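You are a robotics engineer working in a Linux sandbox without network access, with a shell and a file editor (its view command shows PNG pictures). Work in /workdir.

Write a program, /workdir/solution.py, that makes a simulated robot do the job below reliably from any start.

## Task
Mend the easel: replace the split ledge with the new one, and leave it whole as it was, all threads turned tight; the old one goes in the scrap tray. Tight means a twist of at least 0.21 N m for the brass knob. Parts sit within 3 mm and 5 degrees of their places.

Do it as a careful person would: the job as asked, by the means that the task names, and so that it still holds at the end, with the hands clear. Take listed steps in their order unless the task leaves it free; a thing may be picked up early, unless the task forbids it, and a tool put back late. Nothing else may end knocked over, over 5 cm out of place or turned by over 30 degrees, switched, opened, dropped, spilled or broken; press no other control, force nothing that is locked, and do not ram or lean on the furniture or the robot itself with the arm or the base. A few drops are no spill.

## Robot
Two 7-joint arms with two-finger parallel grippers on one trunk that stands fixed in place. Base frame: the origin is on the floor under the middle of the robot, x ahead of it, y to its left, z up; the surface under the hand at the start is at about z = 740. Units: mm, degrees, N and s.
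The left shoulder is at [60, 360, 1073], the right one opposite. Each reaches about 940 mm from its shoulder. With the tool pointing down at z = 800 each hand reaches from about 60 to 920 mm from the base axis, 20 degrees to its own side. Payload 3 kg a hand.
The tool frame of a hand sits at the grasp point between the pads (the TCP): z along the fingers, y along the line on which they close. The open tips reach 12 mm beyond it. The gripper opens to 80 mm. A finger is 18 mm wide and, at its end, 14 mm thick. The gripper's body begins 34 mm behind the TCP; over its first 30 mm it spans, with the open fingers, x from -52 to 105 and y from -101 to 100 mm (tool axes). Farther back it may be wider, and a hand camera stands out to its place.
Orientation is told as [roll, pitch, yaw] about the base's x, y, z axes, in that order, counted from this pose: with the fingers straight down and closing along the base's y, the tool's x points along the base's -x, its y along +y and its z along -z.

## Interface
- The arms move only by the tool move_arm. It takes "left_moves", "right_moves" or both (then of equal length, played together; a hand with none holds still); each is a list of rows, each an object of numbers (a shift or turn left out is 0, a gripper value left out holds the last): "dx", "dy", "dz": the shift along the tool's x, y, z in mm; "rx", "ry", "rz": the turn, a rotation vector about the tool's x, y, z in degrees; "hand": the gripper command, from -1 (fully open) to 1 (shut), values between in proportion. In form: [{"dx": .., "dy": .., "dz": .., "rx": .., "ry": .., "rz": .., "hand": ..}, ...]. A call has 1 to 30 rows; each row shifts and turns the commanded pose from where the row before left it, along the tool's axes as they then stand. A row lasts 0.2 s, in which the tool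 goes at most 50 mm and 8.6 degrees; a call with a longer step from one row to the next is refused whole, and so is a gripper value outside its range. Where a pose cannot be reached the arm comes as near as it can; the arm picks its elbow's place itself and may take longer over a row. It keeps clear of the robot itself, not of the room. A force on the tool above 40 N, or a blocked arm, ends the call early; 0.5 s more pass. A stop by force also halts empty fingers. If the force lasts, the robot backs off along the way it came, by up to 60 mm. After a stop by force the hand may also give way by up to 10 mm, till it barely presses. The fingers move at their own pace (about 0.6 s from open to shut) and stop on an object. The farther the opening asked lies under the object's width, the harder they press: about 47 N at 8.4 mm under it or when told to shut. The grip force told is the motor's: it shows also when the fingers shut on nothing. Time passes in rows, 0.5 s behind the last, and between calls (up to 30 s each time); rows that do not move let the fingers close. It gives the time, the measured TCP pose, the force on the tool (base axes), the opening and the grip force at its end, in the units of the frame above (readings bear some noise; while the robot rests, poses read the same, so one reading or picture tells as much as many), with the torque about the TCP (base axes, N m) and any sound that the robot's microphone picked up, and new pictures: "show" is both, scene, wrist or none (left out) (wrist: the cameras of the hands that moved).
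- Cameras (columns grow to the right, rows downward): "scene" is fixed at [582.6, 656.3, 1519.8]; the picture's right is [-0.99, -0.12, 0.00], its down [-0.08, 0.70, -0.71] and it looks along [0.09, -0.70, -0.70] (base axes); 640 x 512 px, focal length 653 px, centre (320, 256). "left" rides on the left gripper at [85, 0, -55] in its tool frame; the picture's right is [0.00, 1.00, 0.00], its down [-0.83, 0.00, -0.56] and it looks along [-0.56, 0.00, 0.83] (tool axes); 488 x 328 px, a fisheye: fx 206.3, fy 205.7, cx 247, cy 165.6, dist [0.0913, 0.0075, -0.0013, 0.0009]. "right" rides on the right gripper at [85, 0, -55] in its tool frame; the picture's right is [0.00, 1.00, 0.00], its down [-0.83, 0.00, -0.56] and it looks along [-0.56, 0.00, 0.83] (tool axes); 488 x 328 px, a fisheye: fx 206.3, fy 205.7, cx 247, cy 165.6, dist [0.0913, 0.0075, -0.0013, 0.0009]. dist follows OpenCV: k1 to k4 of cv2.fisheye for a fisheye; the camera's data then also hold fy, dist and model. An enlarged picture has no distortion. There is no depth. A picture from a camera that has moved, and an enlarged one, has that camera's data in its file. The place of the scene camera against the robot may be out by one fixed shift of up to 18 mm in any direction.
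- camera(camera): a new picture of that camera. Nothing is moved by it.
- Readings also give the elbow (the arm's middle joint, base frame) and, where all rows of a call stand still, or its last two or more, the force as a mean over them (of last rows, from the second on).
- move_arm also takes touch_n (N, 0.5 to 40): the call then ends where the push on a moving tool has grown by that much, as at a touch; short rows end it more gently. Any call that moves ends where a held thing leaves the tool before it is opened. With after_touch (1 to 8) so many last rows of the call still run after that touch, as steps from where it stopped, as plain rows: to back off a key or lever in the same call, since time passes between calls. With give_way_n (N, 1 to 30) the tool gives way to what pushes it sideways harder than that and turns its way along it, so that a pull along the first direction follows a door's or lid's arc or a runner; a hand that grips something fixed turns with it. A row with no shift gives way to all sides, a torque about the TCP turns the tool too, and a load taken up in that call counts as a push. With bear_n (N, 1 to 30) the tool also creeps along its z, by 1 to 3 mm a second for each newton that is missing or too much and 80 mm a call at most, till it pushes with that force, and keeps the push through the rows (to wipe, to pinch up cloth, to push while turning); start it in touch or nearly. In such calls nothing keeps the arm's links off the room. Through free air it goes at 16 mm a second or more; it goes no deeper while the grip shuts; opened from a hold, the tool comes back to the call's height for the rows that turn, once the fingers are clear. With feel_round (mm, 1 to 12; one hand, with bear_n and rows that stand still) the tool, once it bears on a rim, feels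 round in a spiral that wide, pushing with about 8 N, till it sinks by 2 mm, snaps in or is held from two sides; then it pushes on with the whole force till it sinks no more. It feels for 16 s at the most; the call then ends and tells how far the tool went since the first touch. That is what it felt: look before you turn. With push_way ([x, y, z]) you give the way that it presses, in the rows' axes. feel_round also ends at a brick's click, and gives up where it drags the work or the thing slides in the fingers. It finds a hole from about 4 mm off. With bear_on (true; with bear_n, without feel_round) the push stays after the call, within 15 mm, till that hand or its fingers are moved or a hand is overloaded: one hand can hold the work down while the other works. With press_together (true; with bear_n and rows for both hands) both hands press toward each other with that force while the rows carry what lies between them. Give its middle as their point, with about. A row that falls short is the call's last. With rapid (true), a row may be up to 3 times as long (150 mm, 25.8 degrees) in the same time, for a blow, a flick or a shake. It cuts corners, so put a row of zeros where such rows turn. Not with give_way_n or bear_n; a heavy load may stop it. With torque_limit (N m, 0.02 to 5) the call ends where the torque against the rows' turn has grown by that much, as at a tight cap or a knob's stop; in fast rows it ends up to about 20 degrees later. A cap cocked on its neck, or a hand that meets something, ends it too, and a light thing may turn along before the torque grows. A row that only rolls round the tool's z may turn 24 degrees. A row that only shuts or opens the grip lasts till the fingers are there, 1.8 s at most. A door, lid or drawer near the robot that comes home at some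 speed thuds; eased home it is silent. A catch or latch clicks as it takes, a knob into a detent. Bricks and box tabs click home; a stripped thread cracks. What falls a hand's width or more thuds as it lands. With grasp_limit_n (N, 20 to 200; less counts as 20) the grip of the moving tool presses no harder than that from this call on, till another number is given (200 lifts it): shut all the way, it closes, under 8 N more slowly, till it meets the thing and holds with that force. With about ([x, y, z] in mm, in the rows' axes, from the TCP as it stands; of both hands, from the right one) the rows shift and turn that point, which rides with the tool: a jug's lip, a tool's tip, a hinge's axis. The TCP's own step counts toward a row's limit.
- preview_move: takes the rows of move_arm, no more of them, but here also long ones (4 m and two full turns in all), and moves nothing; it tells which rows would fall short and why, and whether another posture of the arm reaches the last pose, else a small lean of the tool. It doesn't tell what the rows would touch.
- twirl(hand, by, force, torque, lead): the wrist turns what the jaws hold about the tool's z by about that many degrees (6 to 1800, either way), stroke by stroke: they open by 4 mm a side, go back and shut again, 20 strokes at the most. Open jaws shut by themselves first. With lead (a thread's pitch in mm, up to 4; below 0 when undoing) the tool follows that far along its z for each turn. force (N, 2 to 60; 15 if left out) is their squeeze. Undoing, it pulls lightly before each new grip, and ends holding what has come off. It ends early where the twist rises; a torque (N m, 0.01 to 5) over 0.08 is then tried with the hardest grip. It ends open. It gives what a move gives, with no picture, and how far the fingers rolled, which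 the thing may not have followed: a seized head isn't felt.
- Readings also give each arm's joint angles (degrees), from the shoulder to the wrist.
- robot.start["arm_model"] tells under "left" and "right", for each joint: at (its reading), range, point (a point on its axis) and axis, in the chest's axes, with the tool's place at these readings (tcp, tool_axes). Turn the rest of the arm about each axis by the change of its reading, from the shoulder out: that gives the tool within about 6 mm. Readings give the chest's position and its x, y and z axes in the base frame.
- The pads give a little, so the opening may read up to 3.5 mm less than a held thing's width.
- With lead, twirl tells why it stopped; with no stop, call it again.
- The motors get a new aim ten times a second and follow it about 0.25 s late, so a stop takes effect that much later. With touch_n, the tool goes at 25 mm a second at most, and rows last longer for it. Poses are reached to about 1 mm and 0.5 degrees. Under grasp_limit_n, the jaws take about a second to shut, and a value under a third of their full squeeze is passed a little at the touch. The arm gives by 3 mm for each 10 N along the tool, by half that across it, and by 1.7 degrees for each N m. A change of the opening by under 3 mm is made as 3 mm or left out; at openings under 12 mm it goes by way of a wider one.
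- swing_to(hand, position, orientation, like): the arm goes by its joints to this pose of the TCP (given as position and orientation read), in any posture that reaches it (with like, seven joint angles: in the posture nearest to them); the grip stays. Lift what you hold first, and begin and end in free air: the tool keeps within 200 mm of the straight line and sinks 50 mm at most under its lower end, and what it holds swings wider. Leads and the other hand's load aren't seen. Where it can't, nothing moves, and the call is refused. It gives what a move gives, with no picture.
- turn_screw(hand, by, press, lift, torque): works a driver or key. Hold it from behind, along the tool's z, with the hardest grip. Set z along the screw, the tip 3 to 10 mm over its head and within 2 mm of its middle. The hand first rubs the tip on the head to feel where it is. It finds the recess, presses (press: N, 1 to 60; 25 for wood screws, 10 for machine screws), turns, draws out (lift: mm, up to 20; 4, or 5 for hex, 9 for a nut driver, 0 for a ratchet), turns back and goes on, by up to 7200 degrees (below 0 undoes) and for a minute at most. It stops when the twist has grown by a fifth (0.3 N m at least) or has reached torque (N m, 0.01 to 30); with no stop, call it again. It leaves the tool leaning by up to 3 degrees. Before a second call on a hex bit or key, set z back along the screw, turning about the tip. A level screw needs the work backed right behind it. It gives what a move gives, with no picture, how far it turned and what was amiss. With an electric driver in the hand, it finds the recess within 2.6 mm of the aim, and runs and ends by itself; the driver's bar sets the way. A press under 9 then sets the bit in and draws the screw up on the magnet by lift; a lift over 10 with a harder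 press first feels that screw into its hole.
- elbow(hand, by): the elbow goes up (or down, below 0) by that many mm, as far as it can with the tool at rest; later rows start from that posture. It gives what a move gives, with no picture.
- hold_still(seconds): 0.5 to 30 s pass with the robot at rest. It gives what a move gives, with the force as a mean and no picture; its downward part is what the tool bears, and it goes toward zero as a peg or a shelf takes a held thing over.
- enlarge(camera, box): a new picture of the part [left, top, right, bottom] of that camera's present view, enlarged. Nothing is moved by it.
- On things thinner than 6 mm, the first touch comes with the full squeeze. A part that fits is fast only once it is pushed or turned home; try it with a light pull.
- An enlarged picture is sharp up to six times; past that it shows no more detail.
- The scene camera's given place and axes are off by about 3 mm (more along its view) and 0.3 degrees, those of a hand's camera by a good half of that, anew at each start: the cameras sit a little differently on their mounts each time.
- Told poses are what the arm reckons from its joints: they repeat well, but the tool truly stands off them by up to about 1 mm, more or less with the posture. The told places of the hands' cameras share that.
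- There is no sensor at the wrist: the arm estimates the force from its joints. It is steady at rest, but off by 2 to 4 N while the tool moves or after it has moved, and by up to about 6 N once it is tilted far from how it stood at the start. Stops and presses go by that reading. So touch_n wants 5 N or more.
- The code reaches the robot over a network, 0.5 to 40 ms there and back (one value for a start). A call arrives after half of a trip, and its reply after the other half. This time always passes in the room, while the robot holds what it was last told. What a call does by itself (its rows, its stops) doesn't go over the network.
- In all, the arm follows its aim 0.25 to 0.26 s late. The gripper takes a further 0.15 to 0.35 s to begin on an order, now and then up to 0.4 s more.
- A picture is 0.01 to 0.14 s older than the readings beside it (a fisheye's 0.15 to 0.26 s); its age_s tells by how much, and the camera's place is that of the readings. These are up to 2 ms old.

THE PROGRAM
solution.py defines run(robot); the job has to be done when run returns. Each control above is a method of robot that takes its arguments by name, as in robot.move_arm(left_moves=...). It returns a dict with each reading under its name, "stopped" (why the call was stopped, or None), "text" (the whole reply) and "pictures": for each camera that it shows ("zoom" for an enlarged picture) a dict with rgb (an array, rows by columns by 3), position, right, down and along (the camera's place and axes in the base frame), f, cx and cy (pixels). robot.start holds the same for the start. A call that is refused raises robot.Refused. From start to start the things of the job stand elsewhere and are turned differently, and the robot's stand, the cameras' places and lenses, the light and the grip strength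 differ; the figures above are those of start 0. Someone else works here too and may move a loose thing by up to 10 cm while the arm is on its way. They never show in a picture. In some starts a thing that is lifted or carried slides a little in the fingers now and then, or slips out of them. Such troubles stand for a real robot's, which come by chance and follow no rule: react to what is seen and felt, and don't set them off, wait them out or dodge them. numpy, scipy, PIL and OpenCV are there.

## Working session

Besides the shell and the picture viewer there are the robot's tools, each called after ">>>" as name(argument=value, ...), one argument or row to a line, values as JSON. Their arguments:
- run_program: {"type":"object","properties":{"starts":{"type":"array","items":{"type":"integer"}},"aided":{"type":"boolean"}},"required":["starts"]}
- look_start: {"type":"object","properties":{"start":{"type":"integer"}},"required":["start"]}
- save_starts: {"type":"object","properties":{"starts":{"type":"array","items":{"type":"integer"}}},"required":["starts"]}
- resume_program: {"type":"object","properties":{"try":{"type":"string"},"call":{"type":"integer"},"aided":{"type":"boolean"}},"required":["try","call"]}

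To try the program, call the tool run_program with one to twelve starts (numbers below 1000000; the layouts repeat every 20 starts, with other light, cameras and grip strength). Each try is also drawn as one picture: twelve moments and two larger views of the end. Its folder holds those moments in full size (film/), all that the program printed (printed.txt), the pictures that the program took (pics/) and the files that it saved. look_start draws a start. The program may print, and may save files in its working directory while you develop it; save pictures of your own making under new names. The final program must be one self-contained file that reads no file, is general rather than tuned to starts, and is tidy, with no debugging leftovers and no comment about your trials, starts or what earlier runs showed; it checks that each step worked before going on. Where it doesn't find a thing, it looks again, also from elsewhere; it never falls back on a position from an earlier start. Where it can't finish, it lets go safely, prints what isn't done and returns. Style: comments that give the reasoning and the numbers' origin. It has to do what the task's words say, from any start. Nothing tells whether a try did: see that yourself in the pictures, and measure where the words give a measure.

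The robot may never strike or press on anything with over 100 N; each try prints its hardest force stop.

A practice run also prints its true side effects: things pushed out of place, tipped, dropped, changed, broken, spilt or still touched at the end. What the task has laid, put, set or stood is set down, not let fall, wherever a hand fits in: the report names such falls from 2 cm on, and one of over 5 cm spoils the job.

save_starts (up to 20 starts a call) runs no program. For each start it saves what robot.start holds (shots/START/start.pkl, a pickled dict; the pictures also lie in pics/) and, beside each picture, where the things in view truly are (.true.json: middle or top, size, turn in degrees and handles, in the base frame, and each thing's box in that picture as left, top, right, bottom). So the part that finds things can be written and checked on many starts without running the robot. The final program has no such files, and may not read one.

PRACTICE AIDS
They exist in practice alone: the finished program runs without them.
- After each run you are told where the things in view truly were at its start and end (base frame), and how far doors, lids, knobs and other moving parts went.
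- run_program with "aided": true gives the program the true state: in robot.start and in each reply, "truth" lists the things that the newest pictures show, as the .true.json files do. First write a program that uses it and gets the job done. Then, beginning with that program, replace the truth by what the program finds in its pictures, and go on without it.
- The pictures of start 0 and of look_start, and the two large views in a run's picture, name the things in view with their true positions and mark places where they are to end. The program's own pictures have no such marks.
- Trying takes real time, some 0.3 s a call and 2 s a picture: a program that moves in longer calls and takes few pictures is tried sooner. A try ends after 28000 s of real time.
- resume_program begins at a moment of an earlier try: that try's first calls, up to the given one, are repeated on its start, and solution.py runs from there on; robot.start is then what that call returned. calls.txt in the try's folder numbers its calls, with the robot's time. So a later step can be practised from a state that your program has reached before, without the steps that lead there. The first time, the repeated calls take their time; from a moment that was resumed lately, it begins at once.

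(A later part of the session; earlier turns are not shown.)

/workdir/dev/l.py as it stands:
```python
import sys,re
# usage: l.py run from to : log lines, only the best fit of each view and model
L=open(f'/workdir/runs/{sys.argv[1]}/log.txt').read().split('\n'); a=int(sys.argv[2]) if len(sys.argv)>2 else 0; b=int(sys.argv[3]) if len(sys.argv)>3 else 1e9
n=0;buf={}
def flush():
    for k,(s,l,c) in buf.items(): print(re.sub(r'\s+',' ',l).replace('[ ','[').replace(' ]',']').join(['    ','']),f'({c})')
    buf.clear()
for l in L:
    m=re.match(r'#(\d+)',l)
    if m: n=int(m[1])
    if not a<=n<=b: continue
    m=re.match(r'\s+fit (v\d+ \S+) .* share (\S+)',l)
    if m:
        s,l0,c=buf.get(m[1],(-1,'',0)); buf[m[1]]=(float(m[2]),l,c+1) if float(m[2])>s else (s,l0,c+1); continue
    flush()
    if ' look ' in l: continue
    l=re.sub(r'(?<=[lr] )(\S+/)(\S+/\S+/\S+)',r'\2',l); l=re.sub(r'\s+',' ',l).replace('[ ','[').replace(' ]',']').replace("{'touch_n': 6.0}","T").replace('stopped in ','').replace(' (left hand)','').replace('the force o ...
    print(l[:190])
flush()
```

```bash
cd /workdir && echo 28; python3 dev/l.py 027_start28 340 378; echo 33; python3 dev/l.py 027_start33 408 424; echo 34; python3 dev/l.py 027_start34 465 482
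```

```text
28
#340 585s l reach_round/feel_to/move T [710.4 209.1 777.] [0.1 0.8 -169.7] F[0.6 1.7 -0.1] Tz 0.07 w47.6 g0.1 q7 -145 
     fit v341 LEDGE [705.93 189.11 749.26] [0.52 -0.38 -79.45] share 0.67 moved [-0.21 0.73 -1.01] (3)
 ends v341 LEDGE 0.76
#342 586s l pick/reach_round/move T [709.2 210.3 777.4] [-0.1 0.6 -169.4] F[0.9 2.1 -1.3] Tz -0.02 w47.6 g0.1 q7 -144 
#343 587s l pick/clasp/set_fingers [709.2 210.3 777.4] [-0.2 0.6 -169.4] F[1.8 2.2 -0.8] Tz 0.01 w29.1 g41.5 q7 -144 
#344 590s l withdraw/rise/move [708.9 210.7 913.7] [-0.1 0.6 -169.4] F[1.2 1.2 -1.8] Tz 0.0 w29.1 g42.4 q7 -148 
#345 591s l go/travel/move [709.4 210.4 991.6] [-0.1 0.6 -169.4] F[1.8 0.5 -1.6] Tz 0.0 w29.1 g41.7 q7 -150 
#346 594s l go/travel/move [582.9 34.5 992.] [-0.1 -0.1 -90.2] F[1.3 1.4 -1.1] Tz -0.04 w29.1 g42.0 q7 -54 
     fit v347 EASEL [672.56 34.59 749.3] [0. 0. 0.49] share 0.60 moved [-0.73 -1.03 0.] (3)
     fit v347 RODS [672.43 34.69 749.3] [0. 0. 0.56] share 0.56 moved [-0.14 0.1 0.] (1)
== see_load left
     fit v348 LEDGE [603.55 26.04 964.1] [-0.66 0.1 -0.2] share 0.61 moved [0.73 -0.95 5.17] (37)
 ends v348 LEDGE 0.82
 in hand [-0.08 0.73 0.96] [0. -0.56 -0.]
#349 599s l go/travel/move [651.8 44. 991.7] [0.2 0.8 -89.2] F[2.1 1.2 -0.6] Tz 0.07 w29.1 g41.7 q7 -56 
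#350 601s l lower_onto_seat/feel_to/move T [651.9 42.2 975.7] [-0.1 0.4 -89.2] F[0.7 2. -1.] Tz 0.11 w29.1 g42.5 q7 -56 
#351 605s l lower_onto_seat/feel_to/move T [652.2 43.5 943.9] [0.2 0.7 -89.5] F[4.3 2.8 0.5] Tz 0.18 w29.1 g41.6 q7 -55 
#352 609s l lower_onto_seat/feel_to/move T [652.2 43.8 872.9] [0.1 0.6 -89.5] F[4.7 2.5 -2.4] Tz 0.07 w29.1 g41.4 q7 -54 STOP row 17: touch; the commanded pose now l 
#353 610s l lower_onto_seat/feel_to/move T [652.1 43.6 871.7] [0. 0.6 -89.5] F[5.2 3.4 -2.9] Tz 0.14 w29.1 g42.5 q7 -54 STOP row 3: touch; the commanded pose now li 
#354 612s l lower_onto_seat/feel_to/move T [651.3 43.7 871.5] [0. 0.6 -89.1] F[2.3 1.5 -1.8] Tz -0.04 w29.1 g41.5 q7 -54 STOP row 4: touch; the commanded pose now li 
#355 613s l lower_onto_seat/feel_to/move T [651.8 44. 869.6] [-0.1 0.7 -89.5] F[1.9 4.1 -1.7] Tz -0.07 w29.1 g42.1 q7 -54 STOP row 4: touch; the commanded pose now li 
#356 614s l lower_onto_seat/feel_to/move T [652.2 43.7 868.] [0.1 0.9 -89.2] F[0.8 5.3 -0.3] Tz -0.05 w29.1 g42.1 q7 -53 STOP row 4: touch; the commanded pose now li 
#357 616s l lower_onto_seat/feel_to/move T [651.9 43.7 867.5] [0.2 0.6 -89.2] F[1.8 3. -0.9] Tz -0.06 w29.1 g42.7 q7 -54 STOP row 3: touch; the commanded pose now li 
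#358 621s l draw_off/feel_to/move T [651.7 44.2 975.7] [0.2 0.6 -89.2] F[1. 1.9 -1.7] Tz -0.11 w29.1 g41.9 q7 -56 
!! put_on Setback('the new ledge stopped +54 mm from the height of its seat')
#359 622s l withdraw/rise/move [651.8 44.4 991.] [0.2 0.6 -89.2] F[1.5 1.2 -0.9] Tz 0.0 w29.1 g42.0 q7 -56 
== put_on new ledge
#360 623s l go/travel/move [582.4 34.2 991.8] [0. -0.1 -89.6] F[1.2 0.4 -2.1] Tz -0.1 w29.1 g42.1 q7 -54 
     fit v361 EASEL [672.56 36.39 749.3] [0. 0. 1.09] share 0.64 moved [-0.87 0.71 0.] (3)
     fit v361 RODS [673.1 36.11 749.3] [0. 0. 0.76] share 0.68 moved [0.14 -0.08 0.] (1)
== see_load left
     fit v362 LEDGE [603.23 25.72 963.63] [-0.4 -0. 0.4] share 0.61 moved [0.05 -0.23 -0.3] (37)
 ends v362 LEDGE 0.82
 in hand [-0.44 0.77 1.23] [-0. -0.3 -0.]
#363 628s l go/travel/move [651.7 44.8 992.2] [-0.2 0.3 -89.3] F[1.3 1.7 -1.9] Tz -0.01 w29.1 g42.0 q7 -56 
#364 630s l lower_onto_seat/feel_to/move T [652.4 43.6 975.8] [0.2 0.6 -89.3] F[1.1 2. -0.9] Tz 0.01 w29.1 g42.2 q7 -56 
#365 634s l lower_onto_seat/feel_to/move T [652.2 44.3 943.5] [0.2 -0.1 -88.8] F[0.5 2.3 -0.9] Tz 0.23 w29.1 g42.0 q7 -55 
#366 640s l lower_onto_seat/feel_to/move T [651.5 45.4 818.3] [-0.2 0.3 -89.3] F[2.4 0.8 -0.8] Tz 0.12 w29.1 g42.1 q7 -53 
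#367 642s l lower_onto_seat/feel_to/move T [653. 44.7 813.6] [-0.2 0.3 -89.3] F[2. 2.5 -0.5] Tz 0.13 w29.1 g42.5 q7 -53 STOP row 7: touch; the commanded pose now li 
#368 643s l lower_onto_seat/feel_to/move T [652.4 43.7 813.3] [-0.2 0.3 -89.3] F[1.6 2. -1.7] Tz 0.04 w29.1 g42.2 q7 -53 STOP row 5: touch; the commanded pose now li 
#369 644s l lower_onto_seat/let_go/set_fingers [652.4 43.7 813.3] [-0.2 0.3 -89.3] F[1.3 1.9 -1.9] Tz 0.04 w47.9 g0.0 q7 -53 
#370 646s l withdraw/rise/move [652.4 43.6 927.7] [-0.2 0.3 -89.3] F[0.6 0.8 -0.9] Tz -0.08 w47.9 g0.0 q7 -55 
== check_seat left new ledge
#371 648s l go/travel/move [643.4 35.9 1014.4] [0. 0.1 -89.3] F[1. 1.1 0.4] Tz -0.06 w47.9 g0.0 q7 -55 
     fit v372 EASEL [673.1 35.79 749.3] [0. 0. 0.74] share 0.58 moved [-0. -0.32 0.] (3)
     fit v372 LEDGE [673.08 35.68 785.3] [0. 0. 0.68] share 0.66 moved [-0.02 -0.11 0.] (1)
 off 0.11086973840129212
== put_on canvas
#373 653s l go/travel/move [511.9 42.7 927.1] [-0.1 -0.2 -89.7] F[1. 0.8 -0.5] Tz 0.09 w47.9 g0.0 q7 -50 
#374 655s l go/travel/move [511.6 41.5 889.4] [0.1 0.1 -89.7] F[1.8 2.8 -0.9] Tz 0.05 w47.9 g0.0 q7 -48 
     fit v375 CANVAS [512.38 35.16 749.65] [0.56 -0.25 0.36] share 0.98 moved [0.32 0.99 0.55] (3)
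 ends v375 CANVAS 0.94
#376 656s l pick/reach_round/set_fingers [511.6 41.5 889.4] [0.2 0.2 -89.7] F[1.6 2.7 -1.6] Tz 0.05 w34.0 g0.1 q7 -48 
#377 657s l go/travel/move [512.7 42.5 873.1] [0.2 0.2 -89.8] F[1.4 2.5 0.4] Tz 0.1 w34.0 g0.1 q7 -47 
#378 660s l reach_round/feel_to/move T [512. 43.2 828.4] [0.1 0.9 -89.7] F[1. 1.3 0.5] Tz 0.12 w34.0 g0.0 q7 -44 
33
     fit v408 EASEL [674.77 -16.5 749.9] [0. 0. 1.24] share 0.65 moved [1.21 -0.34 0.] (1)
     fit v408 HOLDER [674.49 -16.16 889.9] [0. 0. 1.22] share 0.78 moved [-0.28 0.34 0.] (1)
 off 0.43887392882154824
== put_on crown bar
#409 706s l go/travel/move [511.2 144.8 976.5] [-0.1 -0.1 -89.4] F[2.6 -1. -1.6] Tz -0.07 w66.2 g0.1 q7 -64 
#410 708s l go/travel/move [512.2 145.5 832.1] [0. 0.5 -90.4] F[-0.1 -1.3 0.1] Tz 0.05 w66.2 g0.1 q7 -67 
     fit v411 CROWN [512.36 145.28 749.56] [-0.25 -0.17 0.58] share 0.98 moved [0.13 -0.02 0.33] (3)
 ends v411 CROWN 0.97
#412 710s l pick/reach_round/set_fingers [512.2 145.5 832.2] [0. 0.5 -90.4] F[0. -1.3 0.1] Tz 0.05 w42.2 g0.2 q7 -67 
#413 710s l go/travel/move [512.3 145.7 812.] [0.1 -0.5 -89.5] F[1.5 -1.8 -1.3] Tz 0.03 w42.2 g0.1 q7 -68 
#414 713s l reach_round/feel_to/move T [512.1 144.8 771.5] [0.1 -0.5 -89.5] F[0. -0.1 -1.3] Tz 0.16 w42.2 g0.1 q7 -68 
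#415 715s l reach_round/feel_to/move T [512.7 145. 763.5] [0.3 -0.1 -89.] F[-0.1 0.7 0.3] Tz 0.08 w42.2 g0.0 q7 -67 
     fit v416 CROWN [520.58 141.31 749.61] [-0.25 -0.18 6.71] share 0.04 moved [0.22 0.03 0.04] (5)
!! put_on Setback('the crown bar was no longer where it had been seen')
#417 718s l withdraw/rise/move [512.3 145.3 811.6] [0.3 -0.1 -89.] F[1.9 -1.7 -1.4] Tz 0.1 w42.2 g0.0 q7 -66 
== put_on crown bar
#418 719s l go/travel/move [512.1 145.2 833.1] [-0.1 0.1 -89.5] F[1.4 -0.3 -3.5] Tz 0.06 w42.2 g0.0 q7 -66 
     fit v419 CROWN [495.56 141.16 749.83] [-0.26 -0.3 8.51] share 0.01 moved [-0.8 -0.12 0.26] (5)
#420 723s l go/travel/move [512.1 145.5 1050.2] [0.1 0. -90.] F[0.7 -0.7 -1.] Tz -0.02 w42.2 g0.1 q7 -64 
     fit v421 CROWN [589.39 78.09 749.04] [-0.28 -6.11 8.78] share 0.81 moved [1.27 -0.23 -0.86] (10)
#422 726s l go/travel/move [583.7 116.8 832.1] [0.1 0.1 -81.4] F[0.4 -1.8 -1.3] Tz -0.07 w42.2 g0.1 q7 -59 
     fit v423 CROWN [588.56 78.99 750.04] [0.29 -4.05 9.07] share 0.94 moved [-0.26 1.89 2.18] (3)
 ends v423 CROWN 0.85
#424 728s l pick/reach_round/set_fingers [583.6 116.8 832.2] [0.2 0. -81.4] F[0.5 -1.9 -1.2] Tz -0.07 w42.2 g0.0 q7 -60 
34
#465 799s l screw_on/begin_stroke/set_fingers [526.5 89.8 957.3] [0. -0.1 -164.1] F[-1. 0.1 0.6] Tz -0.12 w46.0 g0.0 q7 -135 
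#466 803s l screw_on/begin_stroke/roll [527.8 89.4 957.1] [0. 0.1 16.1] F[-0.9 -0.7 0.6] Tz -0.15 w46.0 g0.1 q7 44 
     fit v467 KNOB [525.68 91.6 938.] [0. 0. 106.] share 0.90 moved [2.04 0.72 -1.96] (3)
 ends v467 KNOB 0.87
#468 804s l screw_on/begin_stroke [527.1 90.2 957.1] [0. 0.1 16.] F[-1.3 -1.4 0.7] Tz -0.12 w46.0 g0.1 q7 44 
#469 805s l screw_on/set_fingers [527.1 91.6 956.5] [0. 0.1 16.1] F[-1.4 3. 0.5] Tz -0.11 w27.2 g25.3 q7 44 
#470 808s l screw_on/roll [527.5 91.9 956.4] [0.2 -0.2 -164.] F[0.2 1.9 0.] Tz -0.08 w27.2 g24.8 q7 -135 
#471 810s l screw_on/begin_stroke/set_fingers [526.6 90. 957.5] [0.2 -0.2 -164.1] F[-0.3 0.3 0.1] Tz -0.13 w46.0 g0.0 q7 -135 
#472 813s l screw_on/begin_stroke/roll [526.8 90.4 956.9] [-0.1 0.2 16.2] F[-1.1 -0.6 1.1] Tz -0.07 w46.0 g0.1 q7 44 
     fit v473 KNOB [532.83 94.28 937.47] [0. 0. 102.1] share 0.84 moved [-2.06 -0.71 1.83] (5)
 ends v473 KNOB 0.76
!! screw_on Setback('the left knob was no longer where it had been seen')
#474 815s l withdraw/rise/move [526.5 90.3 994.] [-0.1 0.2 16.1] F[-0.8 0.8 -0.5] Tz -0.16 w46.0 g0.1 q7 45 
== screw_on left knob
#475 818s l go/travel/move [526. 89.2 1003.6] [0.2 0.2 -89.9] F[0.2 -0.8 0.4] Tz -0.11 w46.0 g0.1 q7 -60 
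     fit v476 EASEL [525.97 38.81 749.3] [0. 0. -5.91] share 0.61 moved [-0.19 0.29 0.] (3)
#477 824s l screw_on/reach_round/set_fingers [526. 89.1 1003.6] [0.2 0.2 -89.8] F[0.2 -0.9 0.5] Tz -0.11 w46.0 g0.0 q7 -60 
#478 825s l go/travel/move [531.3 93.7 994.1] [-0.2 -0.2 -95.7] F[0. -0.7 0.5] Tz -0.02 w46.0 g0.2 q7 -67 
#479 827s l reach_round/feel_to/move T [532.4 93.5 964.9] [0.2 0.2 -96.2] F[0.2 -0.2 2.] Tz -0.06 w46.0 g0.0 q7 -67 
#480 829s l reach_round/feel_to/move T [531.5 93.2 956.5] [-0.2 -0.2 -95.7] F[-0.5 -0.6 1.7] Tz -0.05 w46.0 g0.1 q7 -68 
     fit v481 KNOB [531.42 93.46 938.09] [0. 0. -5.91] share 0.92 moved [-0.2 -0.06 0.14] (3)
 ends v481 KNOB 0.86
#482 830s l screw_on/begin_stroke/set_fingers [531.5 93.3 956.6] [-0.2 -0.2 -95.7] F[-0.5 -0.6 1.7] Tz -0.05 w46.0 g0.0 q7 -68 
```

```bash
cd /workdir && ls runs/027_start20 | grep -v '^v0' ; ls -d runs/0{0[5-9],1,2}*_start* | wc -l; grep -l -i "slipped\|left the tool" runs/*/log.txt runs/*/printed.txt 2>/dev/null | cut -d/ -f2 | sort -u | tr '\n' ' '; echo; for r in $(grep -l -i "left the tool\|slipped" runs/*/log.txt | cut -d/ -f2); do echo "== $r $(wc -l < runs/$r/calls.txt)"; grep -i -m2 "left the tool\|slipped" runs/$r/log.txt | cut -c1-260; done; for r in runs/0{1[2-9],2}*_start*; do echo -n "$(basename $r):$(wc -l < $r/calls.txt) "; done
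```

```text
calls.txt
film
film.png
fits.pkl
log.txt
pics
printed.txt
solution.py
74
005_start1 014_start14 015_start14 015_start4 020_start2 021_start10 021_start15 024_start13 024_start16 026_start16 
== 014_start14 162
#52 267s l take_off/park/set_down/feel_to/move {'touch_n': 6.0} [552.6 415.5 807.2] [ -0.1   0.1 -90.1] F[1.  1.9 0.4] Tz 0.24 w0.0 g25.4 q7 -101 STOP stopped in row 3 (left hand): the held thing left the tool; the commanded pose is now the measured one 
!! park Setback('the left knob slipped out of the fingers')
== 015_start14 384
#121 212s l take_off/park/set_down/go/travel/move  [533.3 414.3 819.9] [  0.4   0.3 -89.5] F[2.9 2.5 2.9] Tz 0.24 w0.0 g27.0 q7 -100 STOP stopped in row 7 (left hand): the held thing left the tool; the commanded pose is now the measured one 
!! park Setback('the left knob slipped out of the fingers')
== 015_start4 448
#140 253s l take_off/park/set_down/go/travel/move  [730.4 364.2 817.2] [  0.1   0.3 -90.5] F[-0.9 -0.2 -0.7] Tz 0.0 w2.4 g0.1 q7 -85 STOP stopped in row 7 (left hand): the held thing left the tool; the commanded pose is now the measured one 
!! park Setback('the left knob slipped out of the fingers')
== 020_start2 135
!! park Setback('the left knob slipped out of the fingers')
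!! take_off Setback('the left knob slipped out of the fingers')
== 021_start10 826
#763 1214s l screw_on/tighten/step  [569.6 -77.8 956.4] [  0.2  -0.6 -92.8] F[ 2.4 -3.6 -0.5] Tz -0.09 w0.0 g31.2 q7 -49 STOP stopped in row 3 (left hand): the held thing left the tool; the commanded pose is now the measured one 
!! tighten Setback('the left arm stopped: stopped in row 3 (left hand): the held thing left the tool; the commanded pose is now the measured one')
== 021_start15 809
#467 823s l screw_on/start_thread/line_up/see_easel/go/travel/move  [583.  415.  978.1] [ -0.3   0.2 -90.1] F[ 0.2 -0.9 -0.9] Tz 0.17 w0.0 g28.6 q7 -97 STOP stopped in row 6 (left hand): the held thing left the tool; the commanded pose is now the measured one 
!! screw_on Setback('the left knob slipped out of the fingers')
== 024_start13 863
#255 456s l take_off/park/set_down/go/travel/move  [510.8 145.3 977.8] [  0.   -0.2 -90. ] F[ 1.1 -1.9  0.7] Tz 0.06 w0.0 g24.7 q7 -65 STOP stopped in row 9 (left hand): the held thing left the tool; the commanded pose is now the measured one ['heard: thud']
!! park Setback('the crown bar slipped out of the fingers')
== 024_start16 370
#361 656s r scrap/find_tray/hunt/overview/hover/go/travel/move  [ 391.2 -269.2  957. ] [ 0.3 -0.2 80.4] F[-1.1 -0.2 -1.2] Tz -0.14 w0.0 g29.7 q7 -82 STOP stopped in row 22 (right hand): the held thing left the tool; the commanded pose is now the measured one 
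!! scrap Setback('the split ledge slipped out of the fingers')
== 026_start16 382
#327 560s r _do/scrap/pick/lift/draw_off/feel_to/move {'touch_n': 6.0} [500.9  28.4 855.2] [-0.2 -0.1 90.7] F[ 0.1 -0.6  0.6] Tz -0.15 w0.0 g29.9 q7 -31 el[ 270.1 -285.9 1312.1] STOP stopped in row 10 (right hand): the held thing left the tool; the commanded p
!! scrap Setback('the split ledge slipped out of the fingers')
012_start8:121 013_start14:30 013_start4:20 013_start5:30 014_start14:162 014_start4:180 014_start5:160 014_start8:159 015_start14:384 015_start4:448 015_start5:295 015_start8:781 016_start0:876 016_start14:802 016_start2:328 016_start4:799 016_start5:879 016_start7:696 017_start11: 017_start15: 017_start18: 017_start2: 017_start7: 017_start9: 018_start11:22 018_start18:22 018_start2:22 018_start9:22 019_start2:8 020_start11:156 020_start2:135 020_start5:142 021_start1:876 021_start10:826 021_start15:809 021_start18:888 021_start19:825 021_start2:851 022_start15:654 023_start15:547 024_start11:802 024_start12:838 024_start13:863 024_start16:370 024_start17:821 024_start3:750 024_start6:853 024_start9:841 025_start16:377 026_start11:350 026_start13:372 026_start16:382 026_start5:361 027_start20:871 027_start21:819 027_start23:788 027_start24:877 027_start25:779 027_start27:879 027_start28:847 027_start30:828 027_start33:807 027_start34:880 027_start36:741 027_start39:861 028_start25:796 bash: runs/017_start11/calls.txt: No such file or directory
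bash: runs/017_start15/calls.txt: No such file or directory
bash: runs/017_start18/calls.txt: No such file or directory
bash: runs/017_start2/calls.txt: No such file or directory
bash: runs/017_start7/calls.txt: No such file or directory
bash: runs/017_start9/calls.txt: No such file or directory
```

```bash
cd /workdir && echo 021_15; python3 dev/l.py 021_start15 460 476 | cut -c1-150; echo 020_2; python3 dev/l.py 020_start2 108 135 | cut -c1-150; echo 015_4;  python3 dev/l.py 015_start4 137 146 | cut -c1-150; echo 015_14;  python3 dev/l.py 015_start14 118 127 | cut -c1-150
```

```text
021_15
#460 813s l pick/reach_round/set_fingers [581.7 414.3 838.5] [0.1 -0.1 -90.1] F[-0.5 1.1 0.6] Tz 0.33 w46.1 g0.1 q7 -104 
#461 814s l go/travel/move [582.7 414.2 811.5] [-0.3 0.2 -90.2] F[-1.9 0. 0.3] Tz 0.19 w46.1 g0.1 q7 -105 
#462 816s l reach_round/feel_to/move T [582.6 415. 775.4] [-0.3 0.2 -89.6] F[-0.7 -0.4 1.5] Tz 0.08 w46.1 g0.1 q7 -106 
#463 818s l reach_round/feel_to/move T [582.5 414. 767.9] [-0.3 0.2 -90.1] F[0.1 0.4 0.5] Tz 0.08 w46.1 g0.2 q7 -107 
     fit v464 KNOB [582.5 414.21 749.1] [0.1 0.3 0.] share 0.95 moved [0.02 2.22 1.99] (3)
#465 820s l pick/clasp/set_fingers [582.5 413.9 767.9] [-0.3 0.2 -90.2] F[-0.2 0.2 0.4] Tz 0.07 w27.0 g37.1 q7 -107 
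#466 821s l withdraw/rise/move [582.3 414.3 818.] [-0.3 0.2 -90.2] F[-0.1 0.9 -1.5] Tz 0.02 w27.0 g37.1 q7 -104 
#467 823s l go/travel/move [583. 415. 978.1] [-0.3 0.2 -90.1] F[0.2 -0.9 -0.9] Tz 0.17 w0.0 g28.6 q7 -97 STOP row 6: the held thing left the tool; the
!! screw_on Setback('the left knob slipped out of the fingers')
#468 824s l back_off/set_fingers [583. 414.9 978.2] [-0.3 0.2 -90.1] F[0.2 -0.9 -0.8] Tz 0.17 w18.0 g0.0 q7 -97 
== screw_on left knob
#469 826s l go/travel/move [583.1 365. 1049.6] [0.2 -0.1 -90.1] F[-0.3 1.4 -0.7] Tz 0.23 w18.0 g0.1 q7 -90 
     fit v470 KNOB [584.28 415.67 749.4] [0. 0. -0.6] share 0.98 moved [1.38 0.28 0.] (10)
#471 829s l go/travel/move [583.7 415.6 837.9] [-0.1 -0.1 -90.7] F[0. 0.2 -0.2] Tz -0.02 w18.0 g0.0 q7 -103 
     fit v472 KNOB [583.51 414.73 748.38] [0. 0. -0.6] share 0.99 moved [-0.79 -0.91 -0.6] (3)
#473 830s l go/travel/move [582.9 415. 838.1] [-0.1 -0.1 -90.6] F[0.2 0.4 -0.3] Tz -0.01 w18.0 g0.1 q7 -103 
     fit v474 KNOB [583.64 414.94 748.72] [0. 0. -0.6] share 0.99 moved [0.13 0.21 0.35] (3)
#475 832s l pick/reach_round/set_fingers [582.9 415.1 837.7] [-0.3 0.1 -90.6] F[-0.4 -0.4 -0.7] Tz 0.09 w46.1 g0.1 q7 -103 
#476 832s l go/travel/move [584.1 414.5 810.9] [0.3 0.1 -90.6] F[-1.3 0. 1.1] Tz 0.15 w46.1 g0.0 q7 -104 
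020_2
     fit v108 KNOB [574.67 98.6 937.08] [0. 0. -75.1] share 0.95 moved [-2.14 -0.67 -1.95] (3)
#109 188s l take_off/unscrew/begin_stroke [574.7 97.9 956.4] [0.3 0.1 -162.9] F[-2. 0.5 -1.7] Tz 0.05 w46.2 g0.0 q7 -131 
#110 189s l take_off/unscrew/set_fingers [574.7 98.6 956.1] [0.3 0.1 -162.9] F[-0.9 -0.2 0.] Tz 0.06 w27.4 g18.2 q7 -131 
#111 192s l take_off/unscrew/roll [573.9 97.9 956.6] [0.3 -0.1 17.4] F[-4. 1.6 0.3] Tz 0.02 w27.4 g17.9 q7 46 
#112 193s l unscrew/begin_stroke/set_fingers [574.7 98.2 956.6] [0. -0.1 17.2] F[0.1 -1.2 0.4] Tz 0.03 w46.2 g0.0 q7 45 
#113 197s l unscrew/begin_stroke/roll [575. 98. 956.1] [0. 0.3 -163.1] F[0.5 -0.9 0.9] Tz 0.21 w46.2 g0.0 q7 -131 
     fit v114 KNOB [575.22 98.28 937.29] [0. 0. -73.] share 0.92 moved [0.57 -0.31 0.23] (3)
#115 198s l take_off/unscrew/begin_stroke [575. 98.1 956.2] [0. 0.3 -163.1] F[0.4 -0.9 0.9] Tz 0.2 w46.2 g0.0 q7 -131 
#116 199s l take_off/unscrew/set_fingers [574.9 98.5 956.2] [0. 0.3 -163.1] F[0.3 -0.6 0.6] Tz 0.2 w27.4 g18.1 q7 -131 
#117 203s l take_off/unscrew/roll [574. 98. 956.6] [0.2 -0.3 17.2] F[-4.3 0.3 0.9] Tz 0.04 w27.4 g17.5 q7 46 
#118 204s l unscrew/begin_stroke/set_fingers [573.8 98. 956.5] [0.2 -0.3 17.5] F[-0.4 -0.1 -0.1] Tz 0.05 w46.2 g0.1 q7 46 
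#119 208s l unscrew/begin_stroke/roll [574.4 98.2 956.7] [0. 0.2 -163.9] F[-0.4 -1.6 -1.] Tz 0.08 w46.2 g0.1 q7 -131 
     fit v120 KNOB [575.26 98.38 938.1] [0. 0. -73.1] share 0.94 moved [0.04 0.1 0.8] (3)
#121 209s l take_off/unscrew/begin_stroke [574.4 98.2 956.7] [0. 0.2 -163.9] F[-0.4 -1.6 -1.] Tz 0.09 w46.2 g0.0 q7 -131 
#122 210s l take_off/unscrew/set_fingers [574.4 98.3 956.7] [0. 0.2 -163.9] F[-0.5 -1.5 -0.9] Tz 0.08 w27.4 g18.3 q7 -131 
#123 214s l take_off/unscrew/roll [574.2 98.2 957.5] [0.1 -0.2 16.2] F[-1.2 -1.3 -0.5] Tz 0.13 w27.4 g18.2 q7 45 
#124 214s l unscrew/clasp/set_fingers [574.2 98.2 957.5] [0.1 -0.2 16.2] F[-1.1 -1.1 -0.4] Tz 0.11 w26.9 g35.2 q7 45 
#125 216s l take_off/unscrew/_probe [574.2 98.2 957.6] [0.1 -0.2 16.2] F[-0.7 -1.3 -5.9] Tz 0.11 w26.9 g34.8 q7 45 
#126 217s l unscrew/_probe/move [574.6 97.9 963.9] [0.7 -0.2 16.2] F[-0.9 -1.3 -12.1] Tz 0.11 w27.1 g35.2 q7 45 
     fit v127 CROWN [578.35 46.29 922.77] [0. 0. -1.71] share 0.59 moved [3.39 2.48 -0.73] (5)
#128 218s l draw_off/feel_to/move T [574.5 98.5 966.7] [0.8 -0.3 16.2] F[-0.8 -0.2 -13.6] Tz 0.07 w27.1 g35.4 q7 45 
#129 219s l withdraw/rise/move [574.7 98.5 986.3] [0.6 -0.2 16.2] F[-0.2 -1. -13.5] Tz 0.13 w27.4 g36.1 q7 45 
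== park left
#130 223s l go/travel/move [582.6 414.5 980.7] [-0.2 -1. -90.3] F[-3.1 -0.4 -9.6] Tz -0.02 w27.6 g36.2 q7 -98 
#131 224s l go/travel/move [588.8 409. 975.7] [0.9 -1.1 -90.] F[-0.5 -1.1 -4.] Tz 0.22 w26.9 g34.8 q7 -97 STOP row 3: the force on the tool passed its
!! park Setback('the left arm stopped: row 3: the force on the tool passed its limit at 40 N (the readings are from after the stop); the commanded pos
!! take_off Setback('the left arm stopped: row 3: the force on the tool passed its limit at 40 N (the readings are from after the stop); the commanded
== take_off left knob
== park left
#132 225s l go/travel/move [591. 404.5 974.] [3. -1.4 -90.] F[0.3 -1.7 -5.6] Tz 0.07 w27.1 g35.4 q7 -97 STOP row 3: the force on the tool passed its l
!! park Setback('the left arm stopped: row 3: the force on the tool passed its limit at 56 N (the readings are from after the stop); the commanded pos
!! take_off Setback('the left arm stopped: row 3: the force on the tool passed its limit at 56 N (the readings are from after the stop); the commanded
== take_off left knob
== park left
#133 226s l go/travel/move [594.3 390.5 969.9] [3. -1.3 -90.3] F[1.2 -0.8 -3.4] Tz 0.1 w26.9 g35.4 q7 -96 STOP row 3: the force on the tool passed its
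!! park Setback('the left arm stopped: row 3: the force on the tool passed its limit at 57 N (the readings are from after the stop); the commanded pos
!! take_off Setback('the left arm stopped: row 3: the force on the tool passed its limit at 57 N (the readings are from after the stop); the commanded
== take_off left knob
== park left
#134 228s l go/travel/move [605.4 390.7 962.3] [3.4 -1.6 -90.6] F[-1.7 -2.4 -5.5] Tz 0.33 w26.9 g35.0 q7 -97 STOP row 3: the force on the tool passed 
!! park Setback('the left arm stopped: row 3: the force on the tool passed its limit at 42 N (the readings are from after the stop); the commanded pos
!! take_off Setback('the left arm stopped: row 3: the force on the tool passed its limit at 42 N (the readings are from after the stop); the commanded
== take_off left knob
== park left
#135 229s l go/travel/move [600.1 381.2 958.8] [4.3 -1.6 -90.1] F[-1.5 0.2 0.1] Tz 0.3 w16.1 g0.1 q7 -95 STOP row 3: the force on the tool passed its 
!! park Setback('the left knob slipped out of the fingers')
!! take_off Setback('the left knob slipped out of the fingers')

015_4
#137 246s l draw_off/feel_to/move T [712.5 54. 970.1] [-0.4 0.2 20.] F[-0.9 -2.4 -1.5] Tz 0.01 w26.8 g38.8 q7 44 
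#138 247s l withdraw/rise/move [712.5 53.8 982.7] [-0.4 0.2 20.] F[-0.5 -1.8 -2.] Tz -0.08 w26.8 g38.8 q7 45 
== park left
#139 251s l go/travel/move [729.6 364.5 983.] [0.4 0.4 -89.5] F[-0.4 -1.4 -2.6] Tz 0.0 w26.8 g38.6 q7 -86 
#140 253s l go/travel/move [730.4 364.2 817.2] [0.1 0.3 -90.5] F[-0.9 -0.2 -0.7] Tz 0.0 w2.4 g0.1 q7 -85 STOP row 7: the held thing left the tool; the
!! park Setback('the left knob slipped out of the fingers')
!! take_off Setback('the left knob slipped out of the fingers')
== take_off left knob
#141 255s l go/travel/move [729.6 364.1 1049.4] [-0.1 0. -89.9] F[1.6 -0.7 -1.7] Tz 0.01 w0.0 g30.7 q7 -88 
     fit v142 KNOB [727.71 364.71 749.2] [0. 0. -0.5] share 0.72 moved [-0.66 -1.92 0.] (5)
#143 258s l go/travel/move [728.4 365.3 838.] [-0.2 0. -90.5] F[0.4 -1.9 -1.] Tz -0.09 w0.0 g31.0 q7 -86 
     fit v144 KNOB [727.89 366.04 749.2] [0. 0. -0.5] share 0.99 moved [0.18 1.33 0.] (1)
== take_off right knob
#145 260s l unscrew/reach_round/set_fingers [728.4 365.3 838.1] [-0.2 0. -90.5] F[0.5 -2. -1.] Tz -0.1 w45.6 g0.1 q7 -86 
#146 262s l go/travel/move [727.7 365.8 989.6] [0. 0. -90.5] F[-2.1 -1.6 0.1] Tz -0.07 w45.6 g0.0 q7 -88 
015_14
#118 205s l draw_off/feel_to/move T [529.3 92. 969.9] [0.1 0. 13.4] F[1.3 1.1 -0.2] Tz -0.05 w27.0 g34.0 q7 44 
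#119 206s l withdraw/rise/move [529.2 91.7 983.9] [0.1 0. 13.4] F[1.5 2.8 0.2] Tz -0.03 w27.0 g33.9 q7 44 
== park left
#120 210s l go/travel/move [530.4 415.2 981.7] [0.4 -0.2 -89.5] F[3.2 2. -0.3] Tz 0.09 w27.0 g34.1 q7 -96 
#121 212s l go/travel/move [533.3 414.3 819.9] [0.4 0.3 -89.5] F[2.9 2.5 2.9] Tz 0.24 w0.0 g27.0 q7 -100 STOP row 7: the held thing left the tool; the
!! park Setback('the left knob slipped out of the fingers')
!! take_off Setback('the left knob slipped out of the fingers')
== take_off left knob
#122 214s l go/travel/move [532.9 415.1 1050.6] [0.1 0.3 -90.] F[2. 1.4 0.9] Tz 0.09 w0.0 g27.2 q7 -95 
     fit v123 KNOB [533.14 414.83 750.2] [0. 0. 0.5] share 0.72 moved [-0.22 -0.05 0.] (5)
#124 217s l go/travel/move [533.2 414. 839.1] [0. -0.2 -89.5] F[3.2 2.4 2.6] Tz 0.14 w0.0 g27.1 q7 -100 
     fit v125 KNOB [532.62 414.83 750.2] [0. 0. 0.5] share 0.98 moved [-0.52 0.01 0.] (1)
== take_off right knob
#126 219s l unscrew/reach_round/set_fingers [533.1 414. 839.1] [0. -0.2 -89.5] F[3.3 2.3 2.6] Tz 0.13 w46.4 g0.1 q7 -100 
#127 221s l go/travel/move [533.8 413.6 990.3] [0. -0.2 -89.5] F[0.8 1.6 2.1] Tz 0.04 w46.4 g0.0 q7 -95 
```

```bash
cd /workdir && python3 dev/l.py 024_start13 250 266 | cut -c1-150; sed -n 252,257p runs/024_start13/calls.txt; grep -c thud runs/*/log.txt | grep -v ':0'; echo; grep -h "in hand" runs/02[147]_start*/log.txt | sed 's/[][]/ /g' | awk '{if ($3^2+$5^2>6.25 || $7^2>6) print}' | head -40
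```

```text
     fit v250 CROWN [671.2 -15.9 920.64] [0. 0. 0.47] share 0.94 moved [-0.12 -0.28 -0.76] (3)
 ends v250 CROWN 0.96
#251 449s l pick/reach_round/move T [670.7 -15.3 934.3] [0.3 -0.3 -89.4] F[0.5 -0.3 1.5] Tz 0.09 w41.9 g0.1 q7 -53 
#252 450s l pick/clasp/set_fingers [671.1 -15.2 934.3] [0.4 -0.3 -89.4] F[0.7 -0.3 1.6] Tz 0.09 w23.0 g36.0 q7 -53 
#253 453s l draw_off/feel_to/move T [670.8 -15.8 962.2] [0.3 -0.3 -89.4] F[-0.7 -0.6 0.5] Tz -0.07 w23.0 g36.4 q7 -54 
#254 454s l withdraw/rise/move [670.7 -15.5 977.7] [0.3 -0.3 -89.4] F[0.1 -0.7 2.] Tz 0.0 w23.0 g35.5 q7 -54 
== park left
#255 456s l go/travel/move [510.8 145.3 977.8] [0. -0.2 -90.] F[1.1 -1.9 0.7] Tz 0.06 w0.0 g24.7 q7 -65 STOP row 9: the held thing left the tool; the 
!! park Setback('the crown bar slipped out of the fingers')
!! take_off Setback('the crown bar slipped out of the fingers')
#256 457s l back_off/set_fingers [511. 145.1 978.] [0. -0.2 -90.] F[0.4 -1.1 1.] Tz -0.06 w17.9 g0.0 q7 -65 
== take_off crown bar
#257 459s l go/travel/move [510.5 144.7 1049.4] [0. -0.2 -90.] F[1.2 -1.4 0.] Tz -0.02 w17.9 g0.1 q7 -66 
     fit v258 CROWN [407.7 37.4 749.25] [-0.87 13.24 0.31] share 0.54 moved [-1.83 0.67 -0.15] (10)
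#259 464s l go/travel/move [407.3 38.9 831.7] [-0.1 0.2 -89.8] F[0.5 -0.3 1.4] Tz 0.17 w17.9 g0.1 q7 -39 
     fit v260 CROWN [426.53 21.37 748.6] [-0.89 6.56 -0.05] share 0.57 moved [2.84 -0.03 -0.65] (5)
 ends v260 CROWN 0.13
#261 473s l go/travel/move [410.7 101.9 833.2] [-0.1 0.1 -89.8] F[1.7 -4. -1.1] Tz 0.17 w17.9 g0.1 q7 -47 
     fit v262 CROWN [402.81 92.17 749.25] [-3.35 0.25 0.05] share 0.48 moved [-0.85 -0.41 -0.17] (5)
#263 479s l go/travel/move [510.3 146. 1050.] [-0.3 -0.1 0.1] F[0. -1.4 1.1] Tz 0.06 w17.9 g0.1 q7 24 
     fit v264 CROWN [513.57 142.38 749.4] [0. 0. 0.34] share 0.76 moved [-1.23 -0.17 0.] (10)
#265 484s l go/travel/move [511.8 142.3 836.8] [0.1 0.4 -89.3] F[1.9 -2. 1.] Tz 0.05 w17.9 g0.1 q7 -56 
     fit v266 CROWN [512.79 141.37 749.59] [-0.46 2.84 1.02] share 0.90 moved [0.86 -1.77 -4.41] (3)
 ends v266 CROWN 0.79
== take_off canvas holder
252 450.4 s move_arm
253 452.6 s move_arm
254 453.6 s move_arm
255 456.1 s move_arm
256 457.3 s move_arm
257 458.8 s move_arm
runs/021_start15/log.txt:1
runs/024_start13/log.txt:1

   in hand  -0.54  0.18  3.57   -0.   -1.79  0.   
   in hand  -2.45  0.11 -0.9     0.  0. -0. 
   in hand  -1.5   1.14  2.67   -0. -0. -0. 
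   in hand  -0.58  0.72  4.32   -0.    0.01 -0.   
   in hand  -0.04 -1.24  7.92    0.  0. -0. 
   in hand   0.44 -1.11  6.97    0.   -0.27  0.   
   in hand  -0.55  0.09  5.47   -0.   2.7 -0.  
   in hand  -5.64  0.24 -3.56   -0. -0. -0. 
   in hand  0.51 0.22 5.94   0.   2.56 0.   
   in hand   1.13 -0.62  4.63    0.   2.4 -0.  
   in hand   0.33 -0.18  4.     0.   0.66 0.   
```

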